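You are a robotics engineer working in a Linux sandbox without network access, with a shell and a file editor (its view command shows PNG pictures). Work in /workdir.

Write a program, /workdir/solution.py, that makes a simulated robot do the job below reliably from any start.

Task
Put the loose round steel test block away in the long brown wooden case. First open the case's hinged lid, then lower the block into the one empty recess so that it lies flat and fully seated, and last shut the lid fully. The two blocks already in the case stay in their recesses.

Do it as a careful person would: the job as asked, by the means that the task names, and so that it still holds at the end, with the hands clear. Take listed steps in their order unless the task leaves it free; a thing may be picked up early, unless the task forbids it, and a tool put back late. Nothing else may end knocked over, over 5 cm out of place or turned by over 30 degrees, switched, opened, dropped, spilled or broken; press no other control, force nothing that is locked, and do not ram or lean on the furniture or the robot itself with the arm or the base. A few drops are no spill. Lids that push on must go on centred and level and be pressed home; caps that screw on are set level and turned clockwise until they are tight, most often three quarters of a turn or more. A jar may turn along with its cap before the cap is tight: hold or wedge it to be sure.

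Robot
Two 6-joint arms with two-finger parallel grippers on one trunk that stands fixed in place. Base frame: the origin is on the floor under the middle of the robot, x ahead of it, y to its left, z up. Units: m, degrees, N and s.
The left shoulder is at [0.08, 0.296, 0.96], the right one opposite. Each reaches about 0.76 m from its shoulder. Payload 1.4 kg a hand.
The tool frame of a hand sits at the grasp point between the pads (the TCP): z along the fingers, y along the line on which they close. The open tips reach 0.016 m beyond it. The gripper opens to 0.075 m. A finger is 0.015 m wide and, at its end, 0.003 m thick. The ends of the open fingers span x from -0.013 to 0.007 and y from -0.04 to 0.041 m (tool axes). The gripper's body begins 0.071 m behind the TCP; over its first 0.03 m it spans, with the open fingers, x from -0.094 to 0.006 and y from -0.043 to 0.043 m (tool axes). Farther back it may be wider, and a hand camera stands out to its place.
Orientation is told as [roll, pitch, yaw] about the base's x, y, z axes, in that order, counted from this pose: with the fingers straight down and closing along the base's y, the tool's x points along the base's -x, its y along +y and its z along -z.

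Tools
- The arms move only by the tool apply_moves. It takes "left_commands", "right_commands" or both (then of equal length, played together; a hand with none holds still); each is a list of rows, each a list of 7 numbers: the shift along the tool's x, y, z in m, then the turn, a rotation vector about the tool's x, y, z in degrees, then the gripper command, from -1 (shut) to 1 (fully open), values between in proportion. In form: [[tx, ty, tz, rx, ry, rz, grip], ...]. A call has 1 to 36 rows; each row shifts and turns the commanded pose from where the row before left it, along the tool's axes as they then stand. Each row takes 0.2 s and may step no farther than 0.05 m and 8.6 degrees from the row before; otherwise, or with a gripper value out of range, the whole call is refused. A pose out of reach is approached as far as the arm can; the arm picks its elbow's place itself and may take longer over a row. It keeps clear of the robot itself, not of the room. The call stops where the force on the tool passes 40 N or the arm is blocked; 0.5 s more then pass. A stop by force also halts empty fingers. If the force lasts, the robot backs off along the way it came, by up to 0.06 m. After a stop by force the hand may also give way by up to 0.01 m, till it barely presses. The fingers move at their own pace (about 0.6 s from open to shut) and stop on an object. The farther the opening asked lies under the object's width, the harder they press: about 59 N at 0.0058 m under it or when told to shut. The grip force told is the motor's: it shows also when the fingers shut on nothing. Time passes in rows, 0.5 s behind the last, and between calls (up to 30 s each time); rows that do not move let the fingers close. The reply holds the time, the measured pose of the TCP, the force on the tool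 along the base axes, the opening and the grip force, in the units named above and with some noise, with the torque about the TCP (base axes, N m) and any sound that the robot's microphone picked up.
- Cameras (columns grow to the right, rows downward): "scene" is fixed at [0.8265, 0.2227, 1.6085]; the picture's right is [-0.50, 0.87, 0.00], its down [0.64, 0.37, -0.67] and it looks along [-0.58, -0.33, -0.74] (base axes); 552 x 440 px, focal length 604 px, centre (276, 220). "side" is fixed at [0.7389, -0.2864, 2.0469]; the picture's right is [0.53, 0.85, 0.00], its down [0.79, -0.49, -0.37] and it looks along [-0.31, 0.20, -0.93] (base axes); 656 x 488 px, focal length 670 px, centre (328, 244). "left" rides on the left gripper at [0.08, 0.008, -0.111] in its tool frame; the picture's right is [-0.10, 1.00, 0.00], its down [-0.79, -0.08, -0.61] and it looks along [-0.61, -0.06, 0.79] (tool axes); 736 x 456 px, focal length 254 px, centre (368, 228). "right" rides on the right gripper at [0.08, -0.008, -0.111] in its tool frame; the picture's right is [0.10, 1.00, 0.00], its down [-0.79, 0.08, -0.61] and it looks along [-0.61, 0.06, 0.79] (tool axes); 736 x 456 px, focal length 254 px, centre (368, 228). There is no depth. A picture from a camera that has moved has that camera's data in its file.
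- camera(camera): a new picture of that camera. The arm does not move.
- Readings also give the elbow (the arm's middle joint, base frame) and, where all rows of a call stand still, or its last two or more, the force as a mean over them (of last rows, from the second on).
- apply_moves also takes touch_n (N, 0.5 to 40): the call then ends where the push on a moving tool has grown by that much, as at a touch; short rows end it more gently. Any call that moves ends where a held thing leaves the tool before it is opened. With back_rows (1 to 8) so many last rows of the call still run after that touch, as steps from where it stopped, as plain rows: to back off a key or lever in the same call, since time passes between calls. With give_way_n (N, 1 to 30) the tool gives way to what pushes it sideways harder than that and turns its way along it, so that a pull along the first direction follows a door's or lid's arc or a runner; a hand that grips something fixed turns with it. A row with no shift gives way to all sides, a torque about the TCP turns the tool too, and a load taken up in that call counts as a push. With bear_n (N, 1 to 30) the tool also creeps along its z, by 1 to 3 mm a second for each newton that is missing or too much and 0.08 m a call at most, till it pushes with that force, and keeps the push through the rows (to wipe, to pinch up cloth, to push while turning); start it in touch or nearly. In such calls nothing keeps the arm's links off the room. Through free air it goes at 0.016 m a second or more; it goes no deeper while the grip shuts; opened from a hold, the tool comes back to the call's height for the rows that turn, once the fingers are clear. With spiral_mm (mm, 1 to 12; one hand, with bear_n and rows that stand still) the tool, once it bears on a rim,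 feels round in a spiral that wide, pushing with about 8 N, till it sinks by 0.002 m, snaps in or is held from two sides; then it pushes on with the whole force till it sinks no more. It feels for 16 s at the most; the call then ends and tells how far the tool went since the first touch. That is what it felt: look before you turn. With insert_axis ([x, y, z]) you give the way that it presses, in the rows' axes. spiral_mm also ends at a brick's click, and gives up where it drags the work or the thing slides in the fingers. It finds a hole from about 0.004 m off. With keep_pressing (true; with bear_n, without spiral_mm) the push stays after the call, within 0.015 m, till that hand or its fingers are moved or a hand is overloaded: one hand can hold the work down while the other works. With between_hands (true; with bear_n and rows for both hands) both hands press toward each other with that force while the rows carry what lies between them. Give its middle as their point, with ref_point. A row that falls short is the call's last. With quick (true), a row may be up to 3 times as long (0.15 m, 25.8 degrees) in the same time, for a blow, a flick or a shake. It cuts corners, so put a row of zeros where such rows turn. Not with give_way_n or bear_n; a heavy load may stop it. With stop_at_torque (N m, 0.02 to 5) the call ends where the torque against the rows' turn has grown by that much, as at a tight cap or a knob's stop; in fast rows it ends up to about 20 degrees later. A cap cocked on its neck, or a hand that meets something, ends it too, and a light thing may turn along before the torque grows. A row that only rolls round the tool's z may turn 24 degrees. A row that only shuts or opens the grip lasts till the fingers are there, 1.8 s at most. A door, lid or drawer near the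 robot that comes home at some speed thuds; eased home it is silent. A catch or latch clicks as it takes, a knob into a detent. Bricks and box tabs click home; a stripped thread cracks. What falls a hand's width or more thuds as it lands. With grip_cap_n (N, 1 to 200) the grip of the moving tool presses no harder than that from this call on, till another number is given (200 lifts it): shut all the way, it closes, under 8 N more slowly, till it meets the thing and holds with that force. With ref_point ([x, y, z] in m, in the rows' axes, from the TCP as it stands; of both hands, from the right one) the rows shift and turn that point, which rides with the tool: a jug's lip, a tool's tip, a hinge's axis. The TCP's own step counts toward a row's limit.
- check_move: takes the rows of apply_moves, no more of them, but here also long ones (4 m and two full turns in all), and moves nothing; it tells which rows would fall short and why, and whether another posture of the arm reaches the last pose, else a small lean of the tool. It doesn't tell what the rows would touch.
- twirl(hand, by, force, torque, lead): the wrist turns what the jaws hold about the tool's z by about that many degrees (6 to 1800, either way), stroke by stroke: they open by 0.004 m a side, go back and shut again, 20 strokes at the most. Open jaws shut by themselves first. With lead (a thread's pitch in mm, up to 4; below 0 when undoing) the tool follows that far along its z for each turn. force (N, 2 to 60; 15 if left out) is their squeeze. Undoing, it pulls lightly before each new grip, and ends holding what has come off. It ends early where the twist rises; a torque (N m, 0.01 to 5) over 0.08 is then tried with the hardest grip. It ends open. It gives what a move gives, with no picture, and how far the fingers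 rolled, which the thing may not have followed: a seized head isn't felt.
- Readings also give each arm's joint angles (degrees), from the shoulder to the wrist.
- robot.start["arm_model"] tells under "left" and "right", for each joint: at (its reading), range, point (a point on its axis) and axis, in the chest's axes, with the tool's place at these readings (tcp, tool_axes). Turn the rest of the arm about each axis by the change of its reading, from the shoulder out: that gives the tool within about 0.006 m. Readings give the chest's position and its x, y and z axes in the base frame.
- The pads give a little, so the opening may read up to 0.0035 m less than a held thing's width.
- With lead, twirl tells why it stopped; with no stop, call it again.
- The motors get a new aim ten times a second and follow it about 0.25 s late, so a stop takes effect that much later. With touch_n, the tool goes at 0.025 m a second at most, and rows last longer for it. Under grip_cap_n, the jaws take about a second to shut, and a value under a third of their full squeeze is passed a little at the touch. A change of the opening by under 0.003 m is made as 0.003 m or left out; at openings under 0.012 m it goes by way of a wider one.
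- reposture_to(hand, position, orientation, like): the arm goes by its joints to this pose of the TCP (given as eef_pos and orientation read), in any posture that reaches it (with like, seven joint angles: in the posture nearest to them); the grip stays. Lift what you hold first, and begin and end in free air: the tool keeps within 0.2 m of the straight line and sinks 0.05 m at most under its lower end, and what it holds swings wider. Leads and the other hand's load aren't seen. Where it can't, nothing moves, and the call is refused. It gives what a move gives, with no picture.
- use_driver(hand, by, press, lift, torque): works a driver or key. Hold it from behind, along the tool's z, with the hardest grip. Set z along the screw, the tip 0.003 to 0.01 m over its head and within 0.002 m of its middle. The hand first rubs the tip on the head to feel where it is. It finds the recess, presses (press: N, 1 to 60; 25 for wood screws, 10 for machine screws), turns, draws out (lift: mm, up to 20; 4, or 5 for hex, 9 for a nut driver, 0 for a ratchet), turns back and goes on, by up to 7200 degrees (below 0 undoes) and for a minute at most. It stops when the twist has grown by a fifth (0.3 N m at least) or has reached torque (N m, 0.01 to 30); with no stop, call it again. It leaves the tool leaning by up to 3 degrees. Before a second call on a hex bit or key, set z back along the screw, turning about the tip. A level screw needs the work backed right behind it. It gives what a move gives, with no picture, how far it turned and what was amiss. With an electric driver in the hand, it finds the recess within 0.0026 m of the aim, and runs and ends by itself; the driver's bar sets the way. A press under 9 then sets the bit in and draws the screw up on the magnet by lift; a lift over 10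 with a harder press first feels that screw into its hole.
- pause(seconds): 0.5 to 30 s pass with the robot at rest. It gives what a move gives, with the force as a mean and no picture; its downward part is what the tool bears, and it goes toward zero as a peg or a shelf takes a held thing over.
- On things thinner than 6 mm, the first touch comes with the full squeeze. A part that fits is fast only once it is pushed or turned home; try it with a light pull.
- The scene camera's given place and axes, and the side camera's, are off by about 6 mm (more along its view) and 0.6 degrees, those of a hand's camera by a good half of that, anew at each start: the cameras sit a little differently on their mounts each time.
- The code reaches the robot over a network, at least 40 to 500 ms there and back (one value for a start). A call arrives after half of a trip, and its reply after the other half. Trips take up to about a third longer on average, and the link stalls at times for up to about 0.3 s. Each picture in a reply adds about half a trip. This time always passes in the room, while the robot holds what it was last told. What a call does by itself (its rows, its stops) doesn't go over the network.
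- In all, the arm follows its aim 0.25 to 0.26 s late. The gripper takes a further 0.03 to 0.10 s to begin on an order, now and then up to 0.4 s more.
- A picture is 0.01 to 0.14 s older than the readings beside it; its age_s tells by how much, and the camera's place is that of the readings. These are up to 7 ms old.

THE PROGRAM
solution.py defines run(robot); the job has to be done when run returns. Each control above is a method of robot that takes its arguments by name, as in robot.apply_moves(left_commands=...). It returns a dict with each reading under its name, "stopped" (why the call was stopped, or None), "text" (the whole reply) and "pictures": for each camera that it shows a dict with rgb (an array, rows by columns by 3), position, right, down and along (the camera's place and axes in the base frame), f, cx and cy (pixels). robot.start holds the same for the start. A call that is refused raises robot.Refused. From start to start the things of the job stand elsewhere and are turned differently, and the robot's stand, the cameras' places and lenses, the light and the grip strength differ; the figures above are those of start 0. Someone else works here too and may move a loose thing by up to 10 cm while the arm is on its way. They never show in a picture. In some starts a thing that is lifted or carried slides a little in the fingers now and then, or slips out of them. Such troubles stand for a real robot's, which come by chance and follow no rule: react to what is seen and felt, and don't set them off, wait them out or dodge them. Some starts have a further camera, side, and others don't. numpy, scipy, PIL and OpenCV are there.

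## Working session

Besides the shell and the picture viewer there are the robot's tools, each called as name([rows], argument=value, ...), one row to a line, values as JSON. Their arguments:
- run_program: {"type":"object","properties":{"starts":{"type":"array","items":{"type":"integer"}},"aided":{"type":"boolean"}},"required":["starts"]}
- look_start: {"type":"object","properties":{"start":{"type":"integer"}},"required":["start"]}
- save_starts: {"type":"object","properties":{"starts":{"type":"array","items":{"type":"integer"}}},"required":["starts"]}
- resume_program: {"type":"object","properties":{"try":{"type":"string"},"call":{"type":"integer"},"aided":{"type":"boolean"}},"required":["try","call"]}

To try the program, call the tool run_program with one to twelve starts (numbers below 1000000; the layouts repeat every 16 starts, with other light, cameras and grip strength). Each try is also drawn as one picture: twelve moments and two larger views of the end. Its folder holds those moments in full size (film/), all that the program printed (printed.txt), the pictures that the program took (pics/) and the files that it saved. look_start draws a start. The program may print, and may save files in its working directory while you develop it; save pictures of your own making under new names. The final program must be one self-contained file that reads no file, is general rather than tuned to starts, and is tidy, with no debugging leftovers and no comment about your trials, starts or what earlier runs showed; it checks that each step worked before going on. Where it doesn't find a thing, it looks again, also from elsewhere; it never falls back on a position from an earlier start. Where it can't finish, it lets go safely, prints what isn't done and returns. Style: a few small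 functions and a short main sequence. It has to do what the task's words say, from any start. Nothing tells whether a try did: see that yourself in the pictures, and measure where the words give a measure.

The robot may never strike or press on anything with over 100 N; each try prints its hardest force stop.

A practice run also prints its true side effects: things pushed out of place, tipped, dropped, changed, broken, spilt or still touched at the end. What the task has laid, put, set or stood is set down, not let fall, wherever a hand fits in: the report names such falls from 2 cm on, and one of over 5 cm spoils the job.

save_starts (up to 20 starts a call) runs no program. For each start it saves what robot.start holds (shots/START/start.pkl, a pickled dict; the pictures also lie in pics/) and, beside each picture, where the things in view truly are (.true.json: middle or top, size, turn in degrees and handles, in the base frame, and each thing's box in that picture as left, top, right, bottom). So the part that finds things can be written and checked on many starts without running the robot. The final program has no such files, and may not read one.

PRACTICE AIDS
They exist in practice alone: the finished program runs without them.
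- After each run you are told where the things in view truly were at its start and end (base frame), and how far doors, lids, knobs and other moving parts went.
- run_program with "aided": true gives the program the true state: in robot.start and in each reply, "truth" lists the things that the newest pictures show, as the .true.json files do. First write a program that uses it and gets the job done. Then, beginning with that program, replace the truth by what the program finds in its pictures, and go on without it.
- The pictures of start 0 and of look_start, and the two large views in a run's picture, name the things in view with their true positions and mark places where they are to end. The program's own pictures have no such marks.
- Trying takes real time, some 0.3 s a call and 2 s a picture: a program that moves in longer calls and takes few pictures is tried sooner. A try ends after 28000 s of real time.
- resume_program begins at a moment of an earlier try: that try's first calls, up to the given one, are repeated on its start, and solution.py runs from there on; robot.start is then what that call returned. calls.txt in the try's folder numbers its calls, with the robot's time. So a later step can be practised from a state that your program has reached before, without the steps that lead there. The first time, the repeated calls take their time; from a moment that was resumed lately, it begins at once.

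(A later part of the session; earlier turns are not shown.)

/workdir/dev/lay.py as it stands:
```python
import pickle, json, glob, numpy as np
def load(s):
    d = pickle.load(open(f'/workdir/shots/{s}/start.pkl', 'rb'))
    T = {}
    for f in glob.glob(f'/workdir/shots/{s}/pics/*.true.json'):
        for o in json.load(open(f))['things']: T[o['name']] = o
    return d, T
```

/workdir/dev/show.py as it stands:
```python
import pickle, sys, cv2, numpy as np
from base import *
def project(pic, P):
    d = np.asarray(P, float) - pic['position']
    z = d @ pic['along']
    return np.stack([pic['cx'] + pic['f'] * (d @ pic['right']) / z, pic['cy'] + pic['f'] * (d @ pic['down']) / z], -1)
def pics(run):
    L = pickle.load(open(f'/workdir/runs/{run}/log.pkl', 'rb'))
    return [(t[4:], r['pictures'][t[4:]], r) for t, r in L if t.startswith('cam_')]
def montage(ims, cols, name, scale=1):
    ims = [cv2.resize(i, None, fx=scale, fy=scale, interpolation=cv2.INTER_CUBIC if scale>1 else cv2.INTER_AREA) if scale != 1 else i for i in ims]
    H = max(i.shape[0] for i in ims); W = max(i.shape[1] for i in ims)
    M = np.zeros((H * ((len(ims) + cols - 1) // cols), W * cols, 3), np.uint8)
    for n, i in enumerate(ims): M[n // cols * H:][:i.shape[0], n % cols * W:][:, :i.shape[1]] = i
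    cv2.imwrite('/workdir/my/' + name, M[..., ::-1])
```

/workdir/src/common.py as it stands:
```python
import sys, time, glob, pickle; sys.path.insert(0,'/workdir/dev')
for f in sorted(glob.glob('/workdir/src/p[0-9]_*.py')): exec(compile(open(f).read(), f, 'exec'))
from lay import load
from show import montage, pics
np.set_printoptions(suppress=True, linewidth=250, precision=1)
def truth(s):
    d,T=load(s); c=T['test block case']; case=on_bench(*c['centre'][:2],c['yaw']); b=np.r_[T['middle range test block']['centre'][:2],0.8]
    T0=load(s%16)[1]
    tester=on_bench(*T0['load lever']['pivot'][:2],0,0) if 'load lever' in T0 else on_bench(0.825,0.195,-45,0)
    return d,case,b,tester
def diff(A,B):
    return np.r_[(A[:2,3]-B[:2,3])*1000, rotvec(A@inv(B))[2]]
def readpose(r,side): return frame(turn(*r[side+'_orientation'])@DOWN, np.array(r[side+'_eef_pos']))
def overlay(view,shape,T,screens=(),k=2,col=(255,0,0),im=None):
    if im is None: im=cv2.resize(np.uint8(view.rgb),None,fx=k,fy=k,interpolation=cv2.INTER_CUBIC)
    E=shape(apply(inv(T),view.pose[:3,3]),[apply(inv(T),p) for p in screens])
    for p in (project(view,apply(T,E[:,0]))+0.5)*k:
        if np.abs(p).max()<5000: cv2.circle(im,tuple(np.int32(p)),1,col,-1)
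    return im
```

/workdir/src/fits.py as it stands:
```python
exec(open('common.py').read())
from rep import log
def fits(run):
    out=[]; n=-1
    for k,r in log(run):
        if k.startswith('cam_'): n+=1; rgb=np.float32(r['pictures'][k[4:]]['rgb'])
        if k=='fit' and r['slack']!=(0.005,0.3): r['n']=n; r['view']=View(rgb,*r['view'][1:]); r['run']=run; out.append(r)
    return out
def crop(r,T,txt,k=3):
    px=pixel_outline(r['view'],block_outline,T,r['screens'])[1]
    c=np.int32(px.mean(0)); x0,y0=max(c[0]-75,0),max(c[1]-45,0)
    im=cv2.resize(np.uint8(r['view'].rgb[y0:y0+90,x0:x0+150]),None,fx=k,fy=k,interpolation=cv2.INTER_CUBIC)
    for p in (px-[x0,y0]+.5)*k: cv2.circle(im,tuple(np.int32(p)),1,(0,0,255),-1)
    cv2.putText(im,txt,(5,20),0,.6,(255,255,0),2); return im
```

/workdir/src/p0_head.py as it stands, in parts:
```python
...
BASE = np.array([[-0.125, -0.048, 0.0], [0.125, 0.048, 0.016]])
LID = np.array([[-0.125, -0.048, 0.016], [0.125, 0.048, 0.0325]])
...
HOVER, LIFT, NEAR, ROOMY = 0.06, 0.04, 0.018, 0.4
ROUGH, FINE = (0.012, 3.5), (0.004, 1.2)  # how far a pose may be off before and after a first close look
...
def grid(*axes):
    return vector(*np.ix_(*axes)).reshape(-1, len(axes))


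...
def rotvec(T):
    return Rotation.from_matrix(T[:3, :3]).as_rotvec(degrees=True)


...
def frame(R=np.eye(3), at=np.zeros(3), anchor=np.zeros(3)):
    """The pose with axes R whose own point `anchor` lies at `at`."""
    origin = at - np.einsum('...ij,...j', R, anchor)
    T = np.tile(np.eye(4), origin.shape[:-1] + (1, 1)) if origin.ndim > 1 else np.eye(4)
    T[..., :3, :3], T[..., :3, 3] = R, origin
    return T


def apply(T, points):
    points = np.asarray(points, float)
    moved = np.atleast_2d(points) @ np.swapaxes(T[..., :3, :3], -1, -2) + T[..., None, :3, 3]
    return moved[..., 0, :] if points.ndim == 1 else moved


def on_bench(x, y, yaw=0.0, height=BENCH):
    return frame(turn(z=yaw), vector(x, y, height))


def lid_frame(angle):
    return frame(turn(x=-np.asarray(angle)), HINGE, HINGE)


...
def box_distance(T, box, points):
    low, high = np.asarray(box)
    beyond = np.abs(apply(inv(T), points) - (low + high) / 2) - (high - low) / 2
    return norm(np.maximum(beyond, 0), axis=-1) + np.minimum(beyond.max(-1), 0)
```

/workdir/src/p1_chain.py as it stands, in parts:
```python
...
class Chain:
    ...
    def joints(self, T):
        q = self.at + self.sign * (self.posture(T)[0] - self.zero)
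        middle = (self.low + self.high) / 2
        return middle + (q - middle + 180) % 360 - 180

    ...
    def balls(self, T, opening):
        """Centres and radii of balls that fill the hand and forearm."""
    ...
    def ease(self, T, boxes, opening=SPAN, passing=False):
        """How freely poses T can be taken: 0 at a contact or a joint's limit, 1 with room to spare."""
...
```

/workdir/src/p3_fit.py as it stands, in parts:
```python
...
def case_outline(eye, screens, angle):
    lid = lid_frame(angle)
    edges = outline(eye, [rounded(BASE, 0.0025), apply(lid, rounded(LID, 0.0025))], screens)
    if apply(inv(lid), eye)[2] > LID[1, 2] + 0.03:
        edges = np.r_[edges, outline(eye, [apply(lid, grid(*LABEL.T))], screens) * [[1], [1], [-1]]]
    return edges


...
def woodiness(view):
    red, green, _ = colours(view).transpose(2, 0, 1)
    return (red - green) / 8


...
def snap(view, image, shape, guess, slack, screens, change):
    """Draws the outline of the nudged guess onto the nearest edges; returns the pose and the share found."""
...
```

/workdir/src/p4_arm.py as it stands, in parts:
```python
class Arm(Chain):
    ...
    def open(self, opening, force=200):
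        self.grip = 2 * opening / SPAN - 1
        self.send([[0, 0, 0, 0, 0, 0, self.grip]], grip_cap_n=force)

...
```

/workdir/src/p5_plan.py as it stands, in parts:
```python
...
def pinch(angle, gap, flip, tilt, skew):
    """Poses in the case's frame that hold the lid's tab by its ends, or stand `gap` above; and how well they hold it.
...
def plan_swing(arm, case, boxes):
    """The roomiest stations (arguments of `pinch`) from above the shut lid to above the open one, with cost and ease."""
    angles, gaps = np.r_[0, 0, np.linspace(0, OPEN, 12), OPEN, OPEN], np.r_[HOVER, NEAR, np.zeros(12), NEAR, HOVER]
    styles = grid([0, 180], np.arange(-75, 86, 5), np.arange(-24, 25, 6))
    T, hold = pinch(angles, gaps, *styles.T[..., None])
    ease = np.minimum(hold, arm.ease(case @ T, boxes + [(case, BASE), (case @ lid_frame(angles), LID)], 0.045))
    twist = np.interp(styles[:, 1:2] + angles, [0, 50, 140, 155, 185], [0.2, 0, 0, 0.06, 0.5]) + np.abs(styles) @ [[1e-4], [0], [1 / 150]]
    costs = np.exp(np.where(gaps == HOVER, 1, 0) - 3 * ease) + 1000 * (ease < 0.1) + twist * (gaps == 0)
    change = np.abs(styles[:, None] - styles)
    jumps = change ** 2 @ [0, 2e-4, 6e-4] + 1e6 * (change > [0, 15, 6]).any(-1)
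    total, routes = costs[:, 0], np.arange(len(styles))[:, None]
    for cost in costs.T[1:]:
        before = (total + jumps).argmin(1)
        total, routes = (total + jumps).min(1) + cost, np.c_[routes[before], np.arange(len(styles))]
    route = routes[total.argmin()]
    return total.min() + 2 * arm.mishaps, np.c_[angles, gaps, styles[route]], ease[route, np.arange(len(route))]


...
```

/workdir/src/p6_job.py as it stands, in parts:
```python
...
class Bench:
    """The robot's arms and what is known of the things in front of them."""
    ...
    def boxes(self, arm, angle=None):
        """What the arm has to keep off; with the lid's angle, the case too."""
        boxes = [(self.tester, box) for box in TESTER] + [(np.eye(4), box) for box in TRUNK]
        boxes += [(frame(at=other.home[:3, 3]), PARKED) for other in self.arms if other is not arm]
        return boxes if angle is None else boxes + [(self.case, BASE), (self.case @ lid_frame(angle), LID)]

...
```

```bash
cd /workdir/src; cat > t_s10.py <<'E'
exec(open('common.py').read())
class R: pass
s=int(sys.argv[1]); d,case0,b,tester=truth(s); r=R(); r.start=d
f=lambda v:' '.join(str(int(round(x))) for x in v)
for dx,dy,dyaw in [(0,0,0),(-14,-4,-1.2),(-12,-2.5,-1.7),(14,0,0),(0,14,0),(0,-14,0),(-14,0,0)]:
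    case=frame(at=np.array([dx,dy,0])/1000)@case0@on_bench(0,0,dyaw,0)
    W=Bench(r); W.case,W.tester=case,tester
    for arm in W.arms[:1] if s==10 else W.arms:
        c,st,e=plan_swing(arm,case,W.boxes(arm))
        print((dx,dy,dyaw),arm.side[0],round(c,2),int(st[0,2]),'|',f(st[:,3]),'|',f(st[:,4]) if st[:,4].any() else '','|',f(e*10))
        if dx==-14 and dy==-4 or (dx,dy)==(0,0):
            T,hold=pinch(*st.T); T=case@T
            print(' hold',f(hold*10)); print(np.c_[arm.joints(T)].round().T); print(arm.low,arm.high)
            for i,(pl,bx) in enumerate(W.boxes(arm)+[(case,BASE),(case@lid_frame(st[:,0]),LID)]):
                cen,rad=arm.balls(T,0.045); dd=(box_distance(pl,bx,cen)-rad).min(-1)*1000
                if dd.min()<25: print('  box',i,f(dd))
E
python3 t_s10.py 10
```

```text
(0, 0, 0) r 3.21 0 | 15 15 20 15 15 15 10 0 -10 -20 -30 -40 -50 -65 -70 -75 | -24 -18 -12 -12 -12 -18 -18 -18 -18 -18 -18 -24 -24 -24 -24 -24 | 18 16 10 11 9 11 11 11 11 11 9 9 9 6 9 7
 hold 20 20 16 17 16 12 11 11 11 12 12 9 9 10 20 20
[[  11.   12.   12.   14.   15.   15.   18.   23.   28.   33.   38.   42.   46.   50.   49.   49.]
 [  40.   48.   57.   55.   56.   49.   48.   47.   47.   49.   53.   51.   58.   68.   65.   64.]
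 [  74.   67.   53.   53.   48.   57.   55.   56.   56.   54.   49.   58.   51.   41.   48.   44.]
 [  46.   51.   63.   64.   69.   63.   66.   65.   65.   67.   71.   64.   70.   79.   75.   80.]
 [  70.   71.   68.   73.   73.   72.   77.   88.   99.  110.  120.  130.  140.  154.  159.  164.]
 [-103. -103. -104. -103. -105. -109. -108. -105. -102.  -99.  -95.  -99.  -94.  -87.  -89.  -88.]]
[-148.  -88.    2.  -88.    2. -118.] [173. 118. 175.  88. 178. 118.]
  box 16 71 34 21 35 50 62 78 91 99 104 105 103 103 100 95 118
  box 17 55 19 5 6 8 7 9 8 8 8 8 6 6 4 8 25
(-14, -4, -1.2) r 1004.73 0 | 15 20 25 25 20 15 10 0 -10 -15 -25 -40 -50 -60 -70 -75 | -18 -18 -12 -12 -12 -12 -12 -12 -12 -18 -18 -18 -24 -24 -24 -24 | 17 17 12 12 12 11 10 10 9 11 11 9 9 6 9 1
 hold 20 20 17 16 15 15 14 14 14 11 11 12 9 9 20 20
[[  12.   10.   10.   10.   13.   16.   19.   24.   29.   32.   38.   43.   47.   50.   50.   50.]
 [  42.   46.   54.   54.   52.   51.   50.   49.   50.   46.   50.   57.   56.   67.   65.   64.]
 [  68.   72.   59.   55.   55.   53.   51.   51.   49.   57.   53.   47.   54.   42.   48.   43.]
 [  55.   50.   61.   66.   68.   69.   72.   72.   73.   68.   71.   76.   71.   82.   80.   87.]
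 [  72.   66.   63.   63.   68.   73.   79.   89.  100.  105.  115.  130.  140.  148.  158.  163.]
 [-102. -104. -105. -107. -106. -105. -103.  -99.  -95.  -98.  -94.  -88.  -91.  -85.  -83.  -81.]]
[-148.  -88.    2.  -88.    2. -118.] [173. 118. 175.  88. 178. 118.]
  box 16 76 36 22 35 50 65 81 94 101 106 108 105 103 103 95 118
  box 17 60 20 6 8 9 10 11 11 11 10 10 8 6 6 8 25
(-12, -2.5, -1.7) r 1012.47 0 | 15 20 25 25 20 15 10 0 -5 -15 -25 -40 -50 -65 -70 -70 | -18 -18 -12 -12 -12 -12 -12 -12 -18 -18 -18 -24 -24 -24 -24 -24 | 17 18 12 11 11 11 10 10 11 11 10 9 9 3 7 -4
(14, 0, 0) r 4.01 0 | 10 10 15 10 20 10 5 -5 -15 -25 -30 -40 -50 -65 -70 -75 | -24 -18 -12 -12 -18 -18 -18 -18 -18 -18 -24 -24 -24 -24 -24 -24 | 18 15 7 9 10 10 10 11 10 9 9 9 8 4 7 6
(0, 14, 0) r 2016.95 0 | 15 15 20 15 20 15 10 0 -10 -20 -30 -40 -55 -70 -75 -75 | -24 -18 -12 -12 -18 -18 -18 -18 -18 -18 -24 -24 -24 -24 -24 -24 | 19 16 10 10 11 12 11 11 10 9 9 9 8 -1 4 -5
(0, -14, 0) r 2.72 0 | 10 15 20 15 10 5 0 0 -5 -15 -25 -35 -45 -55 -65 -75 | -18 -18 -12 -12 -12 -12 -12 -18 -18 -18 -18 -18 -24 -24 -24 -24 | 15 16 10 11 11 11 10 11 11 11 11 9 8 8 11 12
(-14, 0, 0) r 2.92 0 | 15 20 25 25 20 15 10 0 -10 -15 -25 -35 -50 -60 -65 -75 | -18 -18 -12 -12 -12 -12 -12 -12 -12 -18 -18 -18 -24 -24 -24 -24 | 16 16 12 11 11 10 10 10 9 11 11 8 9 8 10 6
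```

View /workdir/shots/10/pics/000_scene.png

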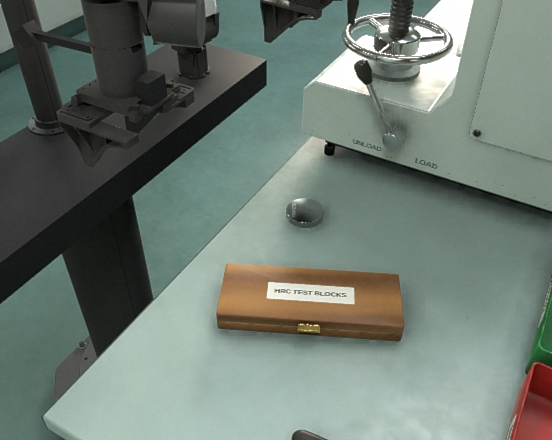

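```bash
cd /workdir/src; cat > t_sw.py <<'E'
exec(open('common.py').read())
class R: pass
f=lambda v:' '.join(str(int(round(x))) for x in v)
for s in map(int,sys.argv[1:]):
    d,case,b,tester=truth(s); t=time.time(); r=R(); r.start=d
    W=Bench(r); W.case,W.tester=case,tester
    (c,st,e),arm=min(((plan_swing(a,case,W.boxes(a)),a) for a in W.arms),key=lambda p:p[0][0])
    print(s,arm.side[0],round(c,2),int(st[0,2]),'|',f(st[:,3]),'|',f(st[:,4]) if st[:,4].any() else '','|',f(e*10),round(time.time()-t))
E
python3 t_sw.py 0 1 2 3 4 5 6 7 > o1.txt & python3 t_sw.py 8 9 10 11 12 13 14 15 > o2.txt; wait; cat o1.txt o2.txt
cat > t_s10b.py <<'E'
exec(open('common.py').read())
class R: pass
s=int(sys.argv[1]); d,case,b,tester=truth(s); r=R(); r.start=d
W=Bench(r); W.case,W.tester=case,tester
f=lambda v:' '.join('%3d'%int(round(x)) for x in v)
angles=np.linspace(0,105,8)
for arm in W.arms:
  for flip in (0,180):
    print(arm.side,flip)
    for tilt in range(-75,90,15):
        st=grid([flip],[tilt],np.arange(-24,25,6))
        T,hold=pinch(angles,0*angles,*st.T[...,None])
        e=np.minimum(hold,arm.ease(case@T,W.boxes(arm)+[(case,BASE),(case@lid_frame(angles),LID)],0.045))
        if e.max()>0: print('%4d'%tilt,f(np.maximum(e.max(0),-.9)*10))
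E
python3 t_s10b.py 10
```

```text
0 r 0.07 0 | 50 50 50 45 40 35 35 35 35 35 35 35 35 35 35 35 |  | 20 20 16 20 20 20 20 20 20 20 20 20 20 20 20 20 2
1 r 0.3 0 | 45 45 45 45 45 45 45 45 45 50 55 55 55 55 60 65 |  | 20 20 15 20 20 20 20 20 20 20 20 20 17 14 18 19 2
2 r 1.38 180 | -30 -25 -20 -20 -20 -20 -15 -15 -15 -15 -15 -15 -15 -15 -15 -15 |  | 18 17 10 14 15 16 12 14 16 18 20 20 20 20 20 20 2
3 l 0.17 0 | 45 45 45 45 45 45 45 45 45 45 45 45 45 50 55 60 |  | 20 20 15 20 20 20 20 20 20 20 20 18 15 17 20 20 2
4 l 0.19 0 | 45 45 45 45 45 45 45 45 45 45 50 50 50 50 55 60 |  | 20 20 15 20 20 20 20 20 20 20 20 19 17 15 19 19 2
5 l 2.78 0 | 20 25 40 25 30 35 40 45 55 60 65 65 65 70 75 80 | 24 24 18 12 6 0 0 0 0 0 0 0 0 0 -6 -6 | 9 11 10 6 4 3 6 8 13 15 13 12 9 9 14 16 2
6 r 0.47 0 | 45 45 45 45 45 50 50 55 60 60 60 60 60 60 70 75 |  | 20 20 15 20 20 20 20 20 20 20 19 16 14 11 19 19 2
7 r 0.09 0 | 45 45 45 45 45 45 45 45 45 45 45 45 40 35 35 35 |  | 20 20 15 20 20 20 20 20 20 20 20 20 20 20 20 20 2
8 r 0.32 0 | 45 45 45 45 45 45 45 45 50 50 55 55 55 55 60 65 |  | 20 20 15 20 20 20 20 20 20 20 20 18 15 12 17 18 2
9 r 0.26 0 | 45 45 45 45 50 50 50 50 50 50 50 50 45 45 50 55 | 0 0 0 0 0 0 0 0 0 0 0 0 0 0 6 6 | 16 18 15 18 18 17 17 16 16 16 16 15 14 14 19 17 2
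10 r 3.21 0 | 15 15 20 15 15 15 10 0 -10 -20 -30 -40 -50 -65 -70 -75 | -24 -18 -12 -12 -12 -18 -18 -18 -18 -18 -18 -24 -24 -24 -24 -24 | 18 16 10 11 9 11 11 11 11 11 9 9 9 6 9 7 2
11 l 0.26 0 | 45 45 45 45 45 45 45 45 45 50 50 50 50 50 60 65 |  | 20 20 15 20 20 20 20 20 20 20 20 17 13 10 19 20 2
12 r 0.24 0 | 45 45 45 45 45 45 45 45 45 50 50 50 50 50 55 60 |  | 20 20 15 20 20 20 20 20 20 20 20 18 14 11 16 17 2
13 r 0.23 0 | 45 45 45 45 45 45 50 50 50 50 50 50 50 50 60 65 |  | 20 20 15 20 20 20 20 20 19 18 17 16 15 14 19 18 2
14 l 0.55 0 | 55 50 45 50 55 60 65 65 65 65 65 60 60 55 65 70 | 0 0 0 0 0 0 0 0 0 0 0 0 0 -6 -6 -6 | 18 17 15 17 18 19 19 20 19 18 17 13 11 11 18 18 2
15 r 0.54 0 | 45 45 45 45 45 45 50 55 55 60 60 60 60 65 70 75 |  | 20 20 15 20 20 20 20 20 20 20 18 15 12 12 17 18 2
right 0
 -60  -9  -9  -9  -7  -2  -1   5   5
 -45  -9  -9  -5   1   7   5   9  -4
 -30  -9  -5   5   7   8  10   7  -9
 -15  -5   5   7  11  12   7  -7  -9
   0   5   7  11  12   8   3  -9  -6
  15   7  10  11   7   1  -9  -7  -5
  30   7   4   0  -9  -9  -9  -5   9
  45  -4  -9  -9  -9  -9  -5   9  12
  60  -9  -9  -9  -9  -9   6  12  16
  75  -9  -9  -9  -9  -9  12  16  10
right 180
 -75  -9  -9  -8  -1   4   5  16   3
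 -60  -8  -3   1   5   8  16  12  -7
 -45  -3   1   6  10  16  12   6  -9
 -30   1   8  10  16  12   9  -5  -9
 -15   7  10  16  12   9  -5  -8  -9
   0  10  16  12   9  -5  -7  -9   4
  15  15  12   6  -5  -7  -9   3   8
  30   1  -5  -5  -9  -9  -9   7  12
  45  -9  -6  -9  -9  -9   7  10  14
  60  -9  -9  -9  -9  -9   9  12   9
  75  -9  -9  -9  -9  -6   5   7   5
left 0
left 180
 -75  -9  -8   0   6  12  20  20  18
 -60  -8   0   6  12  18  20  20  20
 -45  -5  -5  -3   5  10  13  15  18
 -30  -5  -5  -5  -5  -5  -5  -5   3
```

```bash
cd /workdir/src; sed -i 's/np.arange(-75, 86, 5), np.arange(-24, 25, 6))/np.arange(-90, 91, 5), np.arange(-24, 25, 6))/' p5_plan.py; python3 t_s10.py 10 | grep -v '^ \|^\['; cat t_rng.py; python3 - <<'E'
exec(open('common.py').read())
for s in range(16):
    d,case,b,tester=truth(s); print(s,tester[:2,3]*1000,round(rotvec(tester)[2]),apply(inv(tester),case[:3,3])[:2]*1000, round(rotvec(inv(tester)@case)[2]),apply(inv(tester),b)[:2]*1000)
E
```

```text
(0, 0, 0) r 3.15 0 | 15 15 20 15 15 15 10 0 -10 -20 -30 -40 -50 -65 -70 -80 | -24 -18 -12 -12 -12 -18 -18 -18 -18 -18 -18 -24 -24 -24 -24 -24 | 18 16 10 11 9 11 11 11 11 11 9 9 9 6 9 9
(-14, -4, -1.2) r 1004.73 0 | 15 20 25 25 20 15 10 0 -10 -15 -25 -40 -50 -60 -70 -75 | -18 -18 -12 -12 -12 -12 -12 -12 -12 -18 -18 -18 -24 -24 -24 -24 | 17 17 12 12 12 11 10 10 9 11 11 9 9 6 9 1
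(-12, -2.5, -1.7) r 1012.47 0 | 15 20 25 25 20 15 10 0 -5 -15 -25 -40 -50 -65 -70 -70 | -18 -18 -12 -12 -12 -12 -12 -12 -18 -18 -18 -24 -24 -24 -24 -24 | 17 18 12 11 11 11 10 10 11 11 10 9 9 3 7 -4
(14, 0, 0) r 3.82 0 | 10 10 15 10 20 10 5 -5 -15 -25 -30 -40 -50 -65 -70 -80 | -24 -18 -12 -12 -18 -18 -18 -18 -18 -18 -24 -24 -24 -24 -24 -24 | 18 15 7 9 10 10 10 11 10 9 9 9 8 4 7 8
(0, 14, 0) r 2014.34 0 | 15 15 20 15 20 15 10 0 -10 -20 -30 -40 -55 -70 -75 -80 | -24 -18 -12 -12 -18 -18 -18 -18 -18 -18 -24 -24 -24 -24 -24 -24 | 19 16 10 10 11 12 11 11 10 9 9 9 8 -1 4 -4
(0, -14, 0) r 2.72 0 | 10 15 20 15 10 5 0 0 -5 -15 -25 -35 -45 -55 -65 -75 | -18 -18 -12 -12 -12 -12 -12 -18 -18 -18 -18 -18 -24 -24 -24 -24 | 15 16 10 11 11 11 10 11 11 11 11 9 8 8 11 12
(-14, 0, 0) r 2.92 0 | 15 20 25 25 20 15 10 0 -10 -15 -25 -35 -50 -60 -65 -75 | -18 -18 -12 -12 -12 -12 -12 -12 -12 -18 -18 -18 -24 -24 -24 -24 | 16 16 12 11 11 10 10 10 9 11 11 8 9 8 10 6
exec(open('t_plan.py').read().split('for s in range')[0])
for s in range(16):
  d,case,b,tester=truth(s); r=R(); r.start=d
  W=B(); W.case,W.tester=case,tester; W.arms=[Arm(r,x) for x in ('right','left')]
  for arm in W.arms:
    angles=np.array([0,30,60,90,105.]); gaps=angles*0
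    for flip in (0,180):
      styles=grid([flip],np.arange(-75,86,5),[0])
      T,hold=pinch(angles,gaps,*styles.T[...,None])
      e=arm.ease(case@T,W.boxes(arm)+[(case,BASE),(case@lid_frame(angles),LID)],0.045)
      ok=e>0.45
      if ok.any(0).all(): print(s,arm.side,flip,[(int(styles[o,1].min()),int(styles[o,1].max())) for o in ok.T])
0 [490. 285.] 0 [ -57. -491.] -6 [ -84. -232.]
1 [490. 285.] 0 [  79. -322.] -79 [-138. -260.]
2 [825. 195.] -45 [  -8.5 -469.5] 175 [-132.9 -212.1]
3 [490. 185.] 0 [   2. -200.] -103 [-130. -231.]
4 [490. 335.] 0 [  92. -162.] -70 [-132. -256.]
5 [540. 235.] 0 [  91. -220.] -143 [ -99. -278.]
6 [540. 235.] 0 [  62. -303.] -31 [-151. -230.]
7 [490. 235.] 0 [ -68. -431.] -4 [ -81. -260.]
8 [490. 285.] 0 [  88. -332.] -42 [ -98. -242.]
9 [490. 285.] 0 [  27. -435.] 0 [ -72. -275.]
10 [540. 235.] 0 [  13. -345.] 25 [ -86. -170.]
11 [490. 285.] 0 [  65. -270.] -117 [-125. -169.]
12 [490. 185.] 0 [  60. -199.] -58 [-125. -212.]
13 [490. 285.] 0 [  34. -367.] -6 [ -59. -232.]
14 [540. 335.] 0 [ -33. -384.] 177 [ -98. -177.]
15 [490. 285.] 0 [  86. -253.] -37 [-117. -428.]
```

```bash
cd /workdir/src; cat > t_s10c.py <<'E'
exec(open('common.py').read())
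class R: pass
s=10; d,case0,b,tester=truth(s); r=R(); r.start=d
f=lambda v:' '.join('%4d'%int(round(x)) for x in v)
case=frame(at=np.array([-12,-2.5,0])/1000)@case0@on_bench(0,0,-1.7,0)
W=Bench(r); W.case,W.tester=case,tester; arm=W.arms[0]
for flip,tilts in ((180,(-90,-85,-80,-75,-70)),(0,(-90,-80,-70,-60))):
 for ang,gap in ((105,0),(105,NEAR),(105,HOVER),(95,0)):
  for tilt in tilts:
    st=grid([flip],[tilt],np.arange(-30,31,6))
    T,hold=pinch(np.array([ang]),np.array([gap]),*st.T[...,None]); T=case@T
    bx=W.boxes(arm)+[(case,BASE),(case@lid_frame(ang),LID)]
    e=np.minimum(hold,arm.ease(T,bx,0.045))[:,0]; i=e.argmax()
    q=arm.joints(T)[i,0]; es=[arm.ease(T[i,0],[x],0.045) for x in bx]
    print(flip,ang,gap,tilt,st[i,2],'e',round(e[i],2),'hold',round(hold[i,0],2),'free',round(float(arm.ease(T[i,0],[],0.045)),2),'box',np.argmin(es),f(q))
E
python3 t_s10c.py
```

```text
180 105 0 -90 -30.0 e 0.13 hold 1.51 free 0.13 box 0   50   46   88   -5  177   32
180 105 0 -85 -30.0 e 0.65 hold 1.36 free 0.65 box 0   49   51   70   41  173   64
180 105 0 -80 -30.0 e 1.21 hold 1.21 free 1.26 box 0   49   52   63   54  168   71
180 105 0 -75 -30.0 e 1.06 hold 1.06 free 1.28 box 0   48   53   58   61  163   74
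180 105 0 -70 -30.0 e 0.92 hold 0.92 free 1.08 box 0   47   55   53   66  158   75
180 105 0.018 -90 -30.0 e 0.25 hold 2.0 free 0.25 box 0   49   43   92  -16  176   21
180 105 0.018 -85 -30.0 e 0.71 hold 2.0 free 0.71 box 0   48   46   75   33  172   56
180 105 0.018 -80 -30.0 e 1.29 hold 2.0 free 1.29 box 0   47   49   66   49  168   66
180 105 0.018 -75 -30.0 e 1.37 hold 2.0 free 1.37 box 0   47   50   60   58  163   70
180 105 0.018 -70 -30.0 e 1.14 hold 2.0 free 1.14 box 0   46   52   54   65  158   72
180 105 0.06 -90 -30.0 e 0.25 hold 2.0 free 0.25 box 0   49   39   89   -9  176   21
180 105 0.06 -85 -30.0 e 0.71 hold 2.0 free 0.71 box 0   48   44   70   41  172   56
180 105 0.06 -80 -30.0 e 1.29 hold 2.0 free 1.29 box 0   47   47   59   58  168   66
180 105 0.06 -75 -30.0 e 1.01 hold 2.0 free 1.01 box 0   47   50   51   67  163   70
180 105 0.06 -70 -30.0 e 0.69 hold 2.0 free 0.69 box 0   46   52   43   75  158   72
180 95 0 -90 -30.0 e 0.41 hold 1.84 free 0.41 box 0   48   46  100  -48  175    5
180 95 0 -85 -30.0 e 0.74 hold 1.67 free 0.74 box 0   47   42   90    4  172   43
180 95 0 -80 -30.0 e 1.28 hold 1.51 free 1.28 box 0   47   43   81   26  168   58
180 95 0 -75 -30.0 e 1.36 hold 1.36 free 1.87 box 0   46   44   76   38  163   64
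180 95 0 -70 -30.0 e 1.21 hold 1.21 free 1.81 box 0   45   45   71   46  158   67
0 105 0 -90 -30.0 e -3.1 hold 1.26 free -3.1 box 0   50   56   91  -12  177 -143
0 105 0 -80 -30.0 e -0.66 hold 1.21 free 1.23 box 17   51   60   69   51  168  -98
0 105 0 -70 -24.0 e 0.26 hold 1.13 free 0.26 box 0   51   72   38   86  158  -79
0 105 0 -60 -30.0 e 0.5 hold 0.67 free 1.25 box 17   50   58   57   68  148  -95
0 105 0.018 -90 -30.0 e -4.73 hold 2.0 free -4.73 box 0   49   53   97  -28  176 -156
0 105 0.018 -80 -24.0 e -0.06 hold 2.0 free 0.14 box 17   50   72   42   87  168  -75
0 105 0.018 -70 -24.0 e 0.66 hold 2.0 free 0.66 box 0   50   67   44   83  158  -82
0 105 0.018 -60 -30.0 e 1.33 hold 2.0 free 1.33 box 0   49   55   59   67  148  -97
0 105 0.06 -90 -30.0 e -4.73 hold 2.0 free -4.73 box 0   49   46   97  -21  176 -156
0 105 0.06 -80 -30.0 e 0.69 hold 2.0 free 1.24 box 17   50   51   71   52  168 -104
0 105 0.06 -70 -30.0 e 1.41 hold 2.0 free 1.41 box 0   49   52   61   66  158  -98
0 105 0.06 -60 -30.0 e 1.05 hold 2.0 free 1.05 box 0   49   54   52   76  148  -97
0 95 0 -90 -24.0 e -6.51 hold 0.73 free -6.51 box 0   48   95   14  140  179  -23
0 95 0 -80 -24.0 e -0.9 hold 1.26 free 1.08 box 17   49   67   55   69  169  -81
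0 95 0 -70 -24.0 e -0.49 hold 1.36 free 1.23 box 17   49   62   57   67  159  -86
0 95 0 -60 -24.0 e 0.33 hold 1.13 free 1.17 box 17   48   59   55   69  150  -88
```

```bash
cd /workdir/src; sed -i 's/np.arange(-90, 91, 5), np.arange(-24, 25, 6))/np.arange(-90, 91, 5), np.arange(-30, 31, 6))/' p5_plan.py; python3 t_s10.py 10 | grep -v '^ \|^\['; python3 t_sw.py 2 5 14; python3 rep.py 019_start2 | grep -v brass | cut -c1-220
```

```text
(0, 0, 0) r 2.92 0 | 15 15 20 15 15 15 10 0 -10 -20 -30 -40 -50 -55 -60 -70 | -24 -18 -12 -12 -12 -18 -18 -18 -18 -18 -18 -24 -24 -30 -30 -30 | 18 16 10 11 9 11 11 11 11 11 9 9 9 6 14 15
(-14, -4, -1.2) r 2.54 0 | 15 20 25 25 20 15 10 0 -10 -15 -25 -40 -50 -60 -60 -70 | -18 -18 -12 -12 -12 -12 -12 -12 -12 -18 -18 -18 -24 -24 -30 -30 | 17 17 12 12 12 11 10 10 9 11 11 9 9 6 14 15
(-12, -2.5, -1.7) r 2.68 0 | 15 20 25 25 20 15 10 0 -5 -15 -25 -35 -45 -55 -60 -70 | -18 -18 -12 -12 -12 -12 -12 -12 -18 -18 -18 -24 -24 -30 -30 -30 | 17 18 12 11 11 11 10 10 11 11 10 8 8 6 13 14
(14, 0, 0) r 3.37 0 | 10 10 15 10 20 10 5 -5 -15 -25 -30 -40 -50 -55 -60 -65 | -24 -18 -12 -12 -18 -18 -18 -18 -18 -18 -24 -24 -24 -30 -30 -30 | 18 15 7 9 10 10 10 11 10 9 9 9 8 6 12 12
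(0, 14, 0) r 3.16 0 | 15 15 20 15 20 15 10 0 -10 -20 -30 -40 -50 -55 -65 -70 | -24 -18 -12 -12 -18 -18 -18 -18 -18 -18 -24 -24 -24 -30 -30 -30 | 19 16 10 10 11 12 11 11 10 9 9 9 7 6 11 12
(0, -14, 0) r 2.63 0 | 10 15 20 15 10 5 0 0 -5 -15 -25 -35 -45 -55 -60 -65 | -18 -18 -12 -12 -12 -12 -12 -18 -18 -18 -18 -18 -24 -24 -30 -30 | 15 16 10 11 11 11 10 11 11 11 11 9 8 8 16 16
(-14, 0, 0) r 2.5 0 | 15 20 25 25 20 15 10 0 -10 -15 -25 -35 -45 -55 -60 -65 | -18 -18 -12 -12 -12 -12 -12 -12 -12 -18 -18 -18 -24 -24 -30 -30 | 16 16 12 11 11 10 10 10 9 11 11 8 8 7 15 15
2 r 1.38 180 | -30 -25 -20 -20 -20 -20 -15 -15 -15 -15 -15 -15 -15 -15 -15 -15 |  | 18 17 10 14 15 16 12 14 16 18 20 20 20 20 20 20 2
5 l 2.68 0 | 20 25 40 25 30 35 40 45 55 60 65 65 65 70 75 80 | 30 24 18 12 6 0 0 0 0 0 0 0 0 0 -6 -6 | 12 11 10 6 4 3 6 8 13 15 13 12 9 9 14 16 2
14 l 0.55 0 | 55 50 45 50 55 60 65 65 65 65 65 60 60 55 65 70 | 0 0 0 0 0 0 0 0 0 0 0 0 0 -6 -6 -6 | 18 17 15 17 18 19 19 20 19 18 17 13 11 11 18 18 2
find_tester [825.7 191.2 -45.6] 0.61
find_case [ 489.4 -134.4  128.7] 0.0 0.95
find_block [588.9 137.1   0. ] 0.98
plan_carry left 0.48 [ 489.4 -134.4  807. ] tilt 45
plan_swing right 1.39 0.99
plan_swing left 6123.75 -1.12
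  grip 0.0499 0.1
plan_route right [0.9 0.9 1.6]
 fit#4 case 1.00 n454 [ 1.2  6.7 -6.7] [-2.5  1.1  1.8]
  move 4 err [4.7 2.3 4.7] [ 0.6 -0.7 -0.1] F [-0.6, -0.2, 0.6]
 fit#5 case 0.98 n556 [-0.7 -3.2  2. ] [ 0.3 -0.4  0.1]
  move 4 err [-0.1  0.8 -0.7] [-0.1 -0.2  0.2] F [8.4, 3.0, -0.5]
 fit#6 case 0.99 n552 [-1.1  1.4  1.4] [ 0.2 -0.2  0.5]
  move 1 err [-0.6  0.2  0.5] [ 0.1 -0.1 -0.2] F [12.2, 4.0, -0.6]
  grip 0.0294 14.7
  grip 0.0446 0.0
  move 1 err [-5.1 -0.9  0. ] [-0.2  0.8  0.4] F [0.4, -1.6, -2.1]
  move 1 err [-0.1 -1.  -2.9] [-0.1  0.6 -0.2] F [-6.5, -1.5, -3.0]
  move 0 err [0. 0. 0.] [-0. -0.  0.] F [-6.5, -1.5, -3.0]
plan_route right [2.  0.9 0.9]
find_case [ 490.6 -137.5  128.8] 105.0 0.92
find_block [587.5 135.7   0. ] 0.96
plan_carry left 0.47 [ 490.6 -137.5  807. ] tilt 50
  grip 0.075 0.0
plan_route left [0.8 0.8 2.3]
 fit#9 block 0.96 n96 [ -6.4   3.5 -12.6] [0.6 4.4 0. ]
  move 2 err [-0.2 -0.2 -0.5] [-0.2  0.3  0.4] F [-5.0, 1.6, 1.0]
 fit#10 block 0.86 n96 [-1.4  0.9  0.4] [-0.5  0.2  0. ]
  move 1 err [-0.3 -0.5  0.8] [ 0.  -0.4 -0.2] F [-1.8, 0.4, 2.7]
  grip 0.063 53.0
  move 2 err [-0.7  1.5 -0.3] [0.1 0.3 0.6] F [0.1, -0.5, -6.1]
plan_route left [1.4 1.  1. ]
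 fit#11 case 0.74 n494 [3.9 5.6 6.6] [ 1.5 -0.3  1.6]
  move 4 err [-0. -1.  1.] [-0.1 -0.1  0.1] F [4.5, -1.8, -6.7]
 fit#12 case 0.67 n462 [-1.4 -0.2 -1.4] [ 0.1 -0.4  0.3]
  move 4 err [ 0.7 -0.3 -3. ] [-0.  -0.   0.1] F [-1.4, 1.5, -3.9]
   !! 138.3 None ["left hand out of reach, approached as far as the arm can: row 1 (row 1: the arm can't take that pose from this posture; short by 0.0 m and 5.0 degrees)"]
  grip 0.0711 0.0
   !! 140.8 None ['left hand out of reach, approached as far as the arm can: row 7 (row 7: the arm is stretched; short by 0.009 m and 0.0 degrees)']
  move 2 err [10.3 -8.3 11.7] [-0.2 -0.3 -0.1] F [2.0, -1.8, 0.0]
 fit#13 case 0.26 n504 [  6.3   7.6 -10.9] [2.8 0.  0.9]
TROUBLE the case does not show as expected
  move 0 err [0. 0. 0.] [0. 0. 0.] F [2.0, -1.8, 0.0]
plan_route left [0.2 0.2 0.9]
find_case [ 490.6 -137.5  128.8] 105.0 0.85
find_block [ 492.7 -136.3    0. ] 0.93
plan_carry right 0.8 [ 490.6 -137.5  807. ] tilt 0
  grip 0.0745 0.1
plan_route right [0.8 0.5 1. ]
 fit#16 block 0.90 n96 [-1.9 -0.   5.4] [-0.7  0.1 -0. ]
  move 2 err [-0.2 -0.1  0.4] [-0.3  0.  -0. ] F [-4.2, -2.4, -2.5]
 fit#17 block 0.83 n96 [-1.2  1.1 -2.3] [ 0.2 -0.2  0. ]
  move 1 err [-1.4  0.  -0.1] [-0.  -0.1 -0.3] F [1.3, -0.2, 1.3]
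  grip 0.063 52.5
  move 1 err [-2.3  1.3 -8.2] [0.3 1.2 0.3] F [-1.7, -0.5, -4.5]
plan_route right [0.7 0.7 0.7]
 fit#18 case 0.69 n490 [-1.5 -3.5 -3.7] [ 2.6 -2.4  0.2]
  move 1 err [-0.7 -0.4 -0.3] [-0.   0.2  0.1] F [13.6, 5.1, -3.5]
 fit#19 case 0.52 n486 [ 0.8  1.1 -0.6] [-0.5  0.4  0.1]
  move 4 err [-3.  -1.6  0.6] [-0.3  0.7 -0.1] F [2.3, 0.2, -4.0]
  grip 0.0711 0.2
  move 1 err [2.1 1.7 5.7] [ 0.4 -0.9  0.2] F [0.0, -0.6, -2.2]
 fit#20 case 0.79 n458 [-1.5  1.1 -2.3] [ 0.1 -0.1 -0. ]
 fit#20 block 0.93 n96 [-1.6 -2.1  4.4] [-0.1  0.4  0. ]
seated True [-2.4  1.4  0. ]
  move 0 err [0. 0. 0.] [-0.  0. -0.] F [0.0, -0.6, -2.2]
plan_route right [0.5 0.5 0.9]
find_case [ 490.6 -137.5  128.8] 105.0 0.85
plan_swing right 1.39 0.99
plan_swing left 8117.29 -1.06
  grip 0.0501 0.1
plan_route right [0.9 0.9 2. ]
 fit#23 case 0.71 n308 [ 5.9 -0.3  1.6] [-1.8  2.7 -0.5]
  move 2 err [-0.3  0.4 -0.3] [-0.1  0.1  0. ] F [-2.1, 0.2, 1.0]
 fit#24 case 0.73 n337 [ 0.  -1.5  0.6] [-0.2 -0.1 -0.2]
  move 4 err [-3.2 -0.5 -3.7] [-0.3  0.9 -0.1] F [0.3, -0.6, 1.9]
 fit#25 case 0.81 n329 [-0.7  1.4 -0.3] [0.1 0.1 0.3]
  move 3 err [-0.8 -0.6 -0.2] [-0.2 -0.1  0.2] F [1.2, -0.6, -1.1]
  grip 0.0297 14.7
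   !! 255.2 None ['heard: thud']
  grip 0.0449 0.0
  move 1 err [-1.4 -2.3 -6.7] [-0.2  0.9 -0.1] F [-4.9, -1.8, -2.1]
  move 1 err [2.1 0.7 2.9] [ 0.1 -0.8 -0.3] F [7.0, 2.7, 0.5]
  move 0 err [0. 0. 0.] [ 0. -0.  0.] F [7.0, 2.7, 0.5]
plan_route right [1.7 0.9 0.9]
find_case [ 489.4 -134.4  128.7] 0.0 0.95
```

```bash
cd /workdir/src; python3 rep.py 019_start2 q 11 12 13 18 19 20 > /dev/null
```

```text
(no output)
```

View /workdir/my/rep.png

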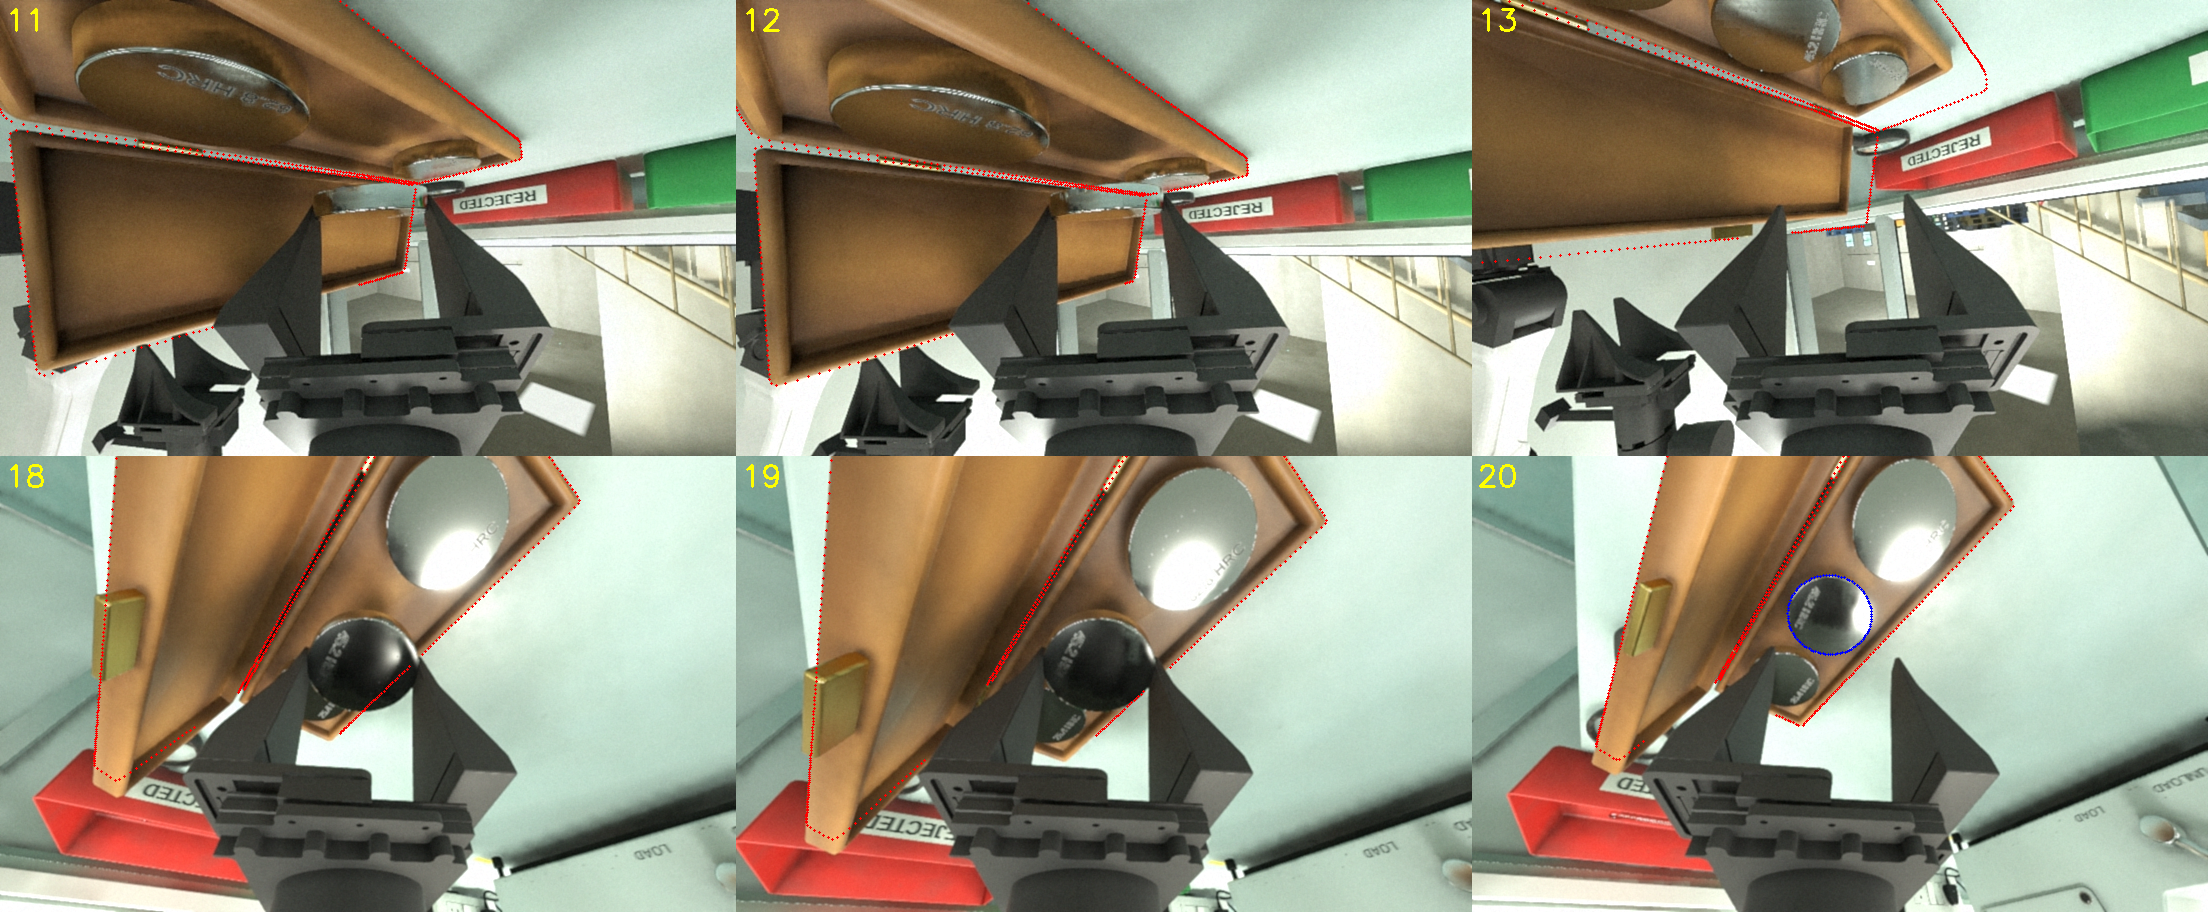

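```bash
cd /workdir/src; cat > t_ang.py <<'E'
exec(open('fits.py').read())
for run in sys.argv[1:]:
    out=[]
    for r in fits(run):
        if r['kind']!='case': continue
        v=r['view']; im=woodiness(v); sh=[]
        if snap(v,im,lambda *a:case_outline(*a,0),r['T'],np.repeat(FINE,3),r['screens'],np.zeros(6))[1]>r['share']-0.1: continue
        t=time.time()
        for a in (90,94,97,100,103,105,107): sh.append(snap(v,im,lambda *x:case_outline(*x,a),r['T'],np.repeat(ROUGH,3),r['screens'],np.zeros(6))[1])
        print(run,r['n'],round(r['share'],2),[int(x*100) for x in sh])
E
python3 t_ang.py 019_start0 019_start2 019_start3 019_start14 > o1.txt & python3 t_ang.py 019_start5 019_start7 019_start13 > o2.txt; wait; cat o1.txt o2.txt
```

```text
019_start0 19 0.7 [60, 59, 59, 62, 69, 70, 70]
019_start0 20 0.67 [58, 57, 57, 58, 66, 67, 68]
019_start0 21 0.9 [50, 51, 57, 65, 71, 88, 72]
019_start0 26 0.77 [24, 29, 33, 75, 77, 77, 77]
019_start0 27 0.74 [30, 51, 54, 71, 73, 73, 73]
019_start0 28 0.73 [30, 50, 53, 69, 70, 72, 72]
019_start2 11 0.74 [63, 63, 62, 58, 63, 73, 71]
019_start2 12 0.67 [53, 53, 55, 56, 58, 66, 62]
019_start2 13 0.26 [27, 28, 29, 30, 29, 30, 28]
019_start2 18 0.69 [41, 45, 49, 53, 53, 73, 65]
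019_start2 19 0.52 [35, 38, 39, 46, 46, 51, 52]
019_start2 20 0.79 [48, 47, 48, 48, 77, 75, 58]
019_start2 23 0.71 [26, 41, 39, 32, 67, 70, 67]
019_start2 24 0.73 [20, 32, 32, 50, 65, 73, 68]
019_start2 25 0.81 [15, 10, 12, 24, 69, 80, 69]
019_start3 11 0.7 [61, 60, 58, 60, 66, 66, 69]
019_start3 12 0.68 [59, 56, 56, 58, 63, 68, 66]
019_start3 13 0.76 [54, 54, 56, 64, 69, 79, 70]
019_start3 16 0.83 [52, 54, 60, 71, 82, 82, 83]
019_start3 17 0.86 [45, 48, 53, 86, 86, 86, 86]
019_start3 18 0.71 [45, 47, 49, 74, 74, 74, 74]
019_start14 11 0.68 [64, 61, 58, 58, 67, 63, 64]
019_start14 12 0.67 [62, 59, 56, 56, 62, 67, 63]
019_start14 13 0.93 [65, 66, 54, 58, 70, 93, 72]
019_start14 18 0.99 [72, 73, 73, 90, 98, 98, 98]
019_start14 19 0.98 [56, 60, 62, 98, 98, 98, 98]
019_start14 20 0.97 [51, 53, 56, 96, 96, 96, 96]
019_start5 21 0.63 [50, 50, 51, 53, 60, 61, 62]
019_start5 22 0.54 [41, 41, 41, 42, 49, 53, 49]
019_start5 23 0.63 [41, 42, 42, 52, 61, 63, 57]
019_start5 26 0.96 [19, 20, 20, 73, 95, 95, 95]
019_start5 27 0.98 [4, 5, 61, 97, 97, 97, 97]
019_start5 28 0.95 [2, 4, 55, 95, 94, 93, 92]
019_start7 11 0.63 [32, 32, 35, 34, 51, 62, 59]
019_start7 12 0.63 [32, 33, 34, 34, 49, 62, 59]
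019_start7 13 0.77 [48, 48, 53, 52, 78, 77, 72]
019_start7 16 0.85 [16, 24, 27, 84, 85, 85, 85]
019_start7 17 0.75 [50, 50, 53, 73, 73, 75, 75]
019_start7 18 0.7 [37, 49, 51, 68, 67, 69, 69]
019_start13 15 0.67 [58, 58, 57, 55, 64, 67, 69]
019_start13 16 0.68 [60, 57, 56, 55, 64, 67, 66]
019_start13 17 0.9 [56, 57, 60, 63, 70, 89, 69]
019_start13 20 0.94 [67, 71, 72, 72, 93, 93, 93]
019_start13 21 0.93 [55, 59, 60, 93, 93, 93, 93]
019_start13 22 0.86 [49, 54, 56, 85, 85, 86, 86]
019_start13 25 0.94 [66, 69, 71, 77, 94, 94, 94]
019_start13 26 0.93 [53, 57, 57, 77, 93, 93, 92]
019_start13 27 0.86 [51, 53, 56, 85, 86, 86, 86]
```

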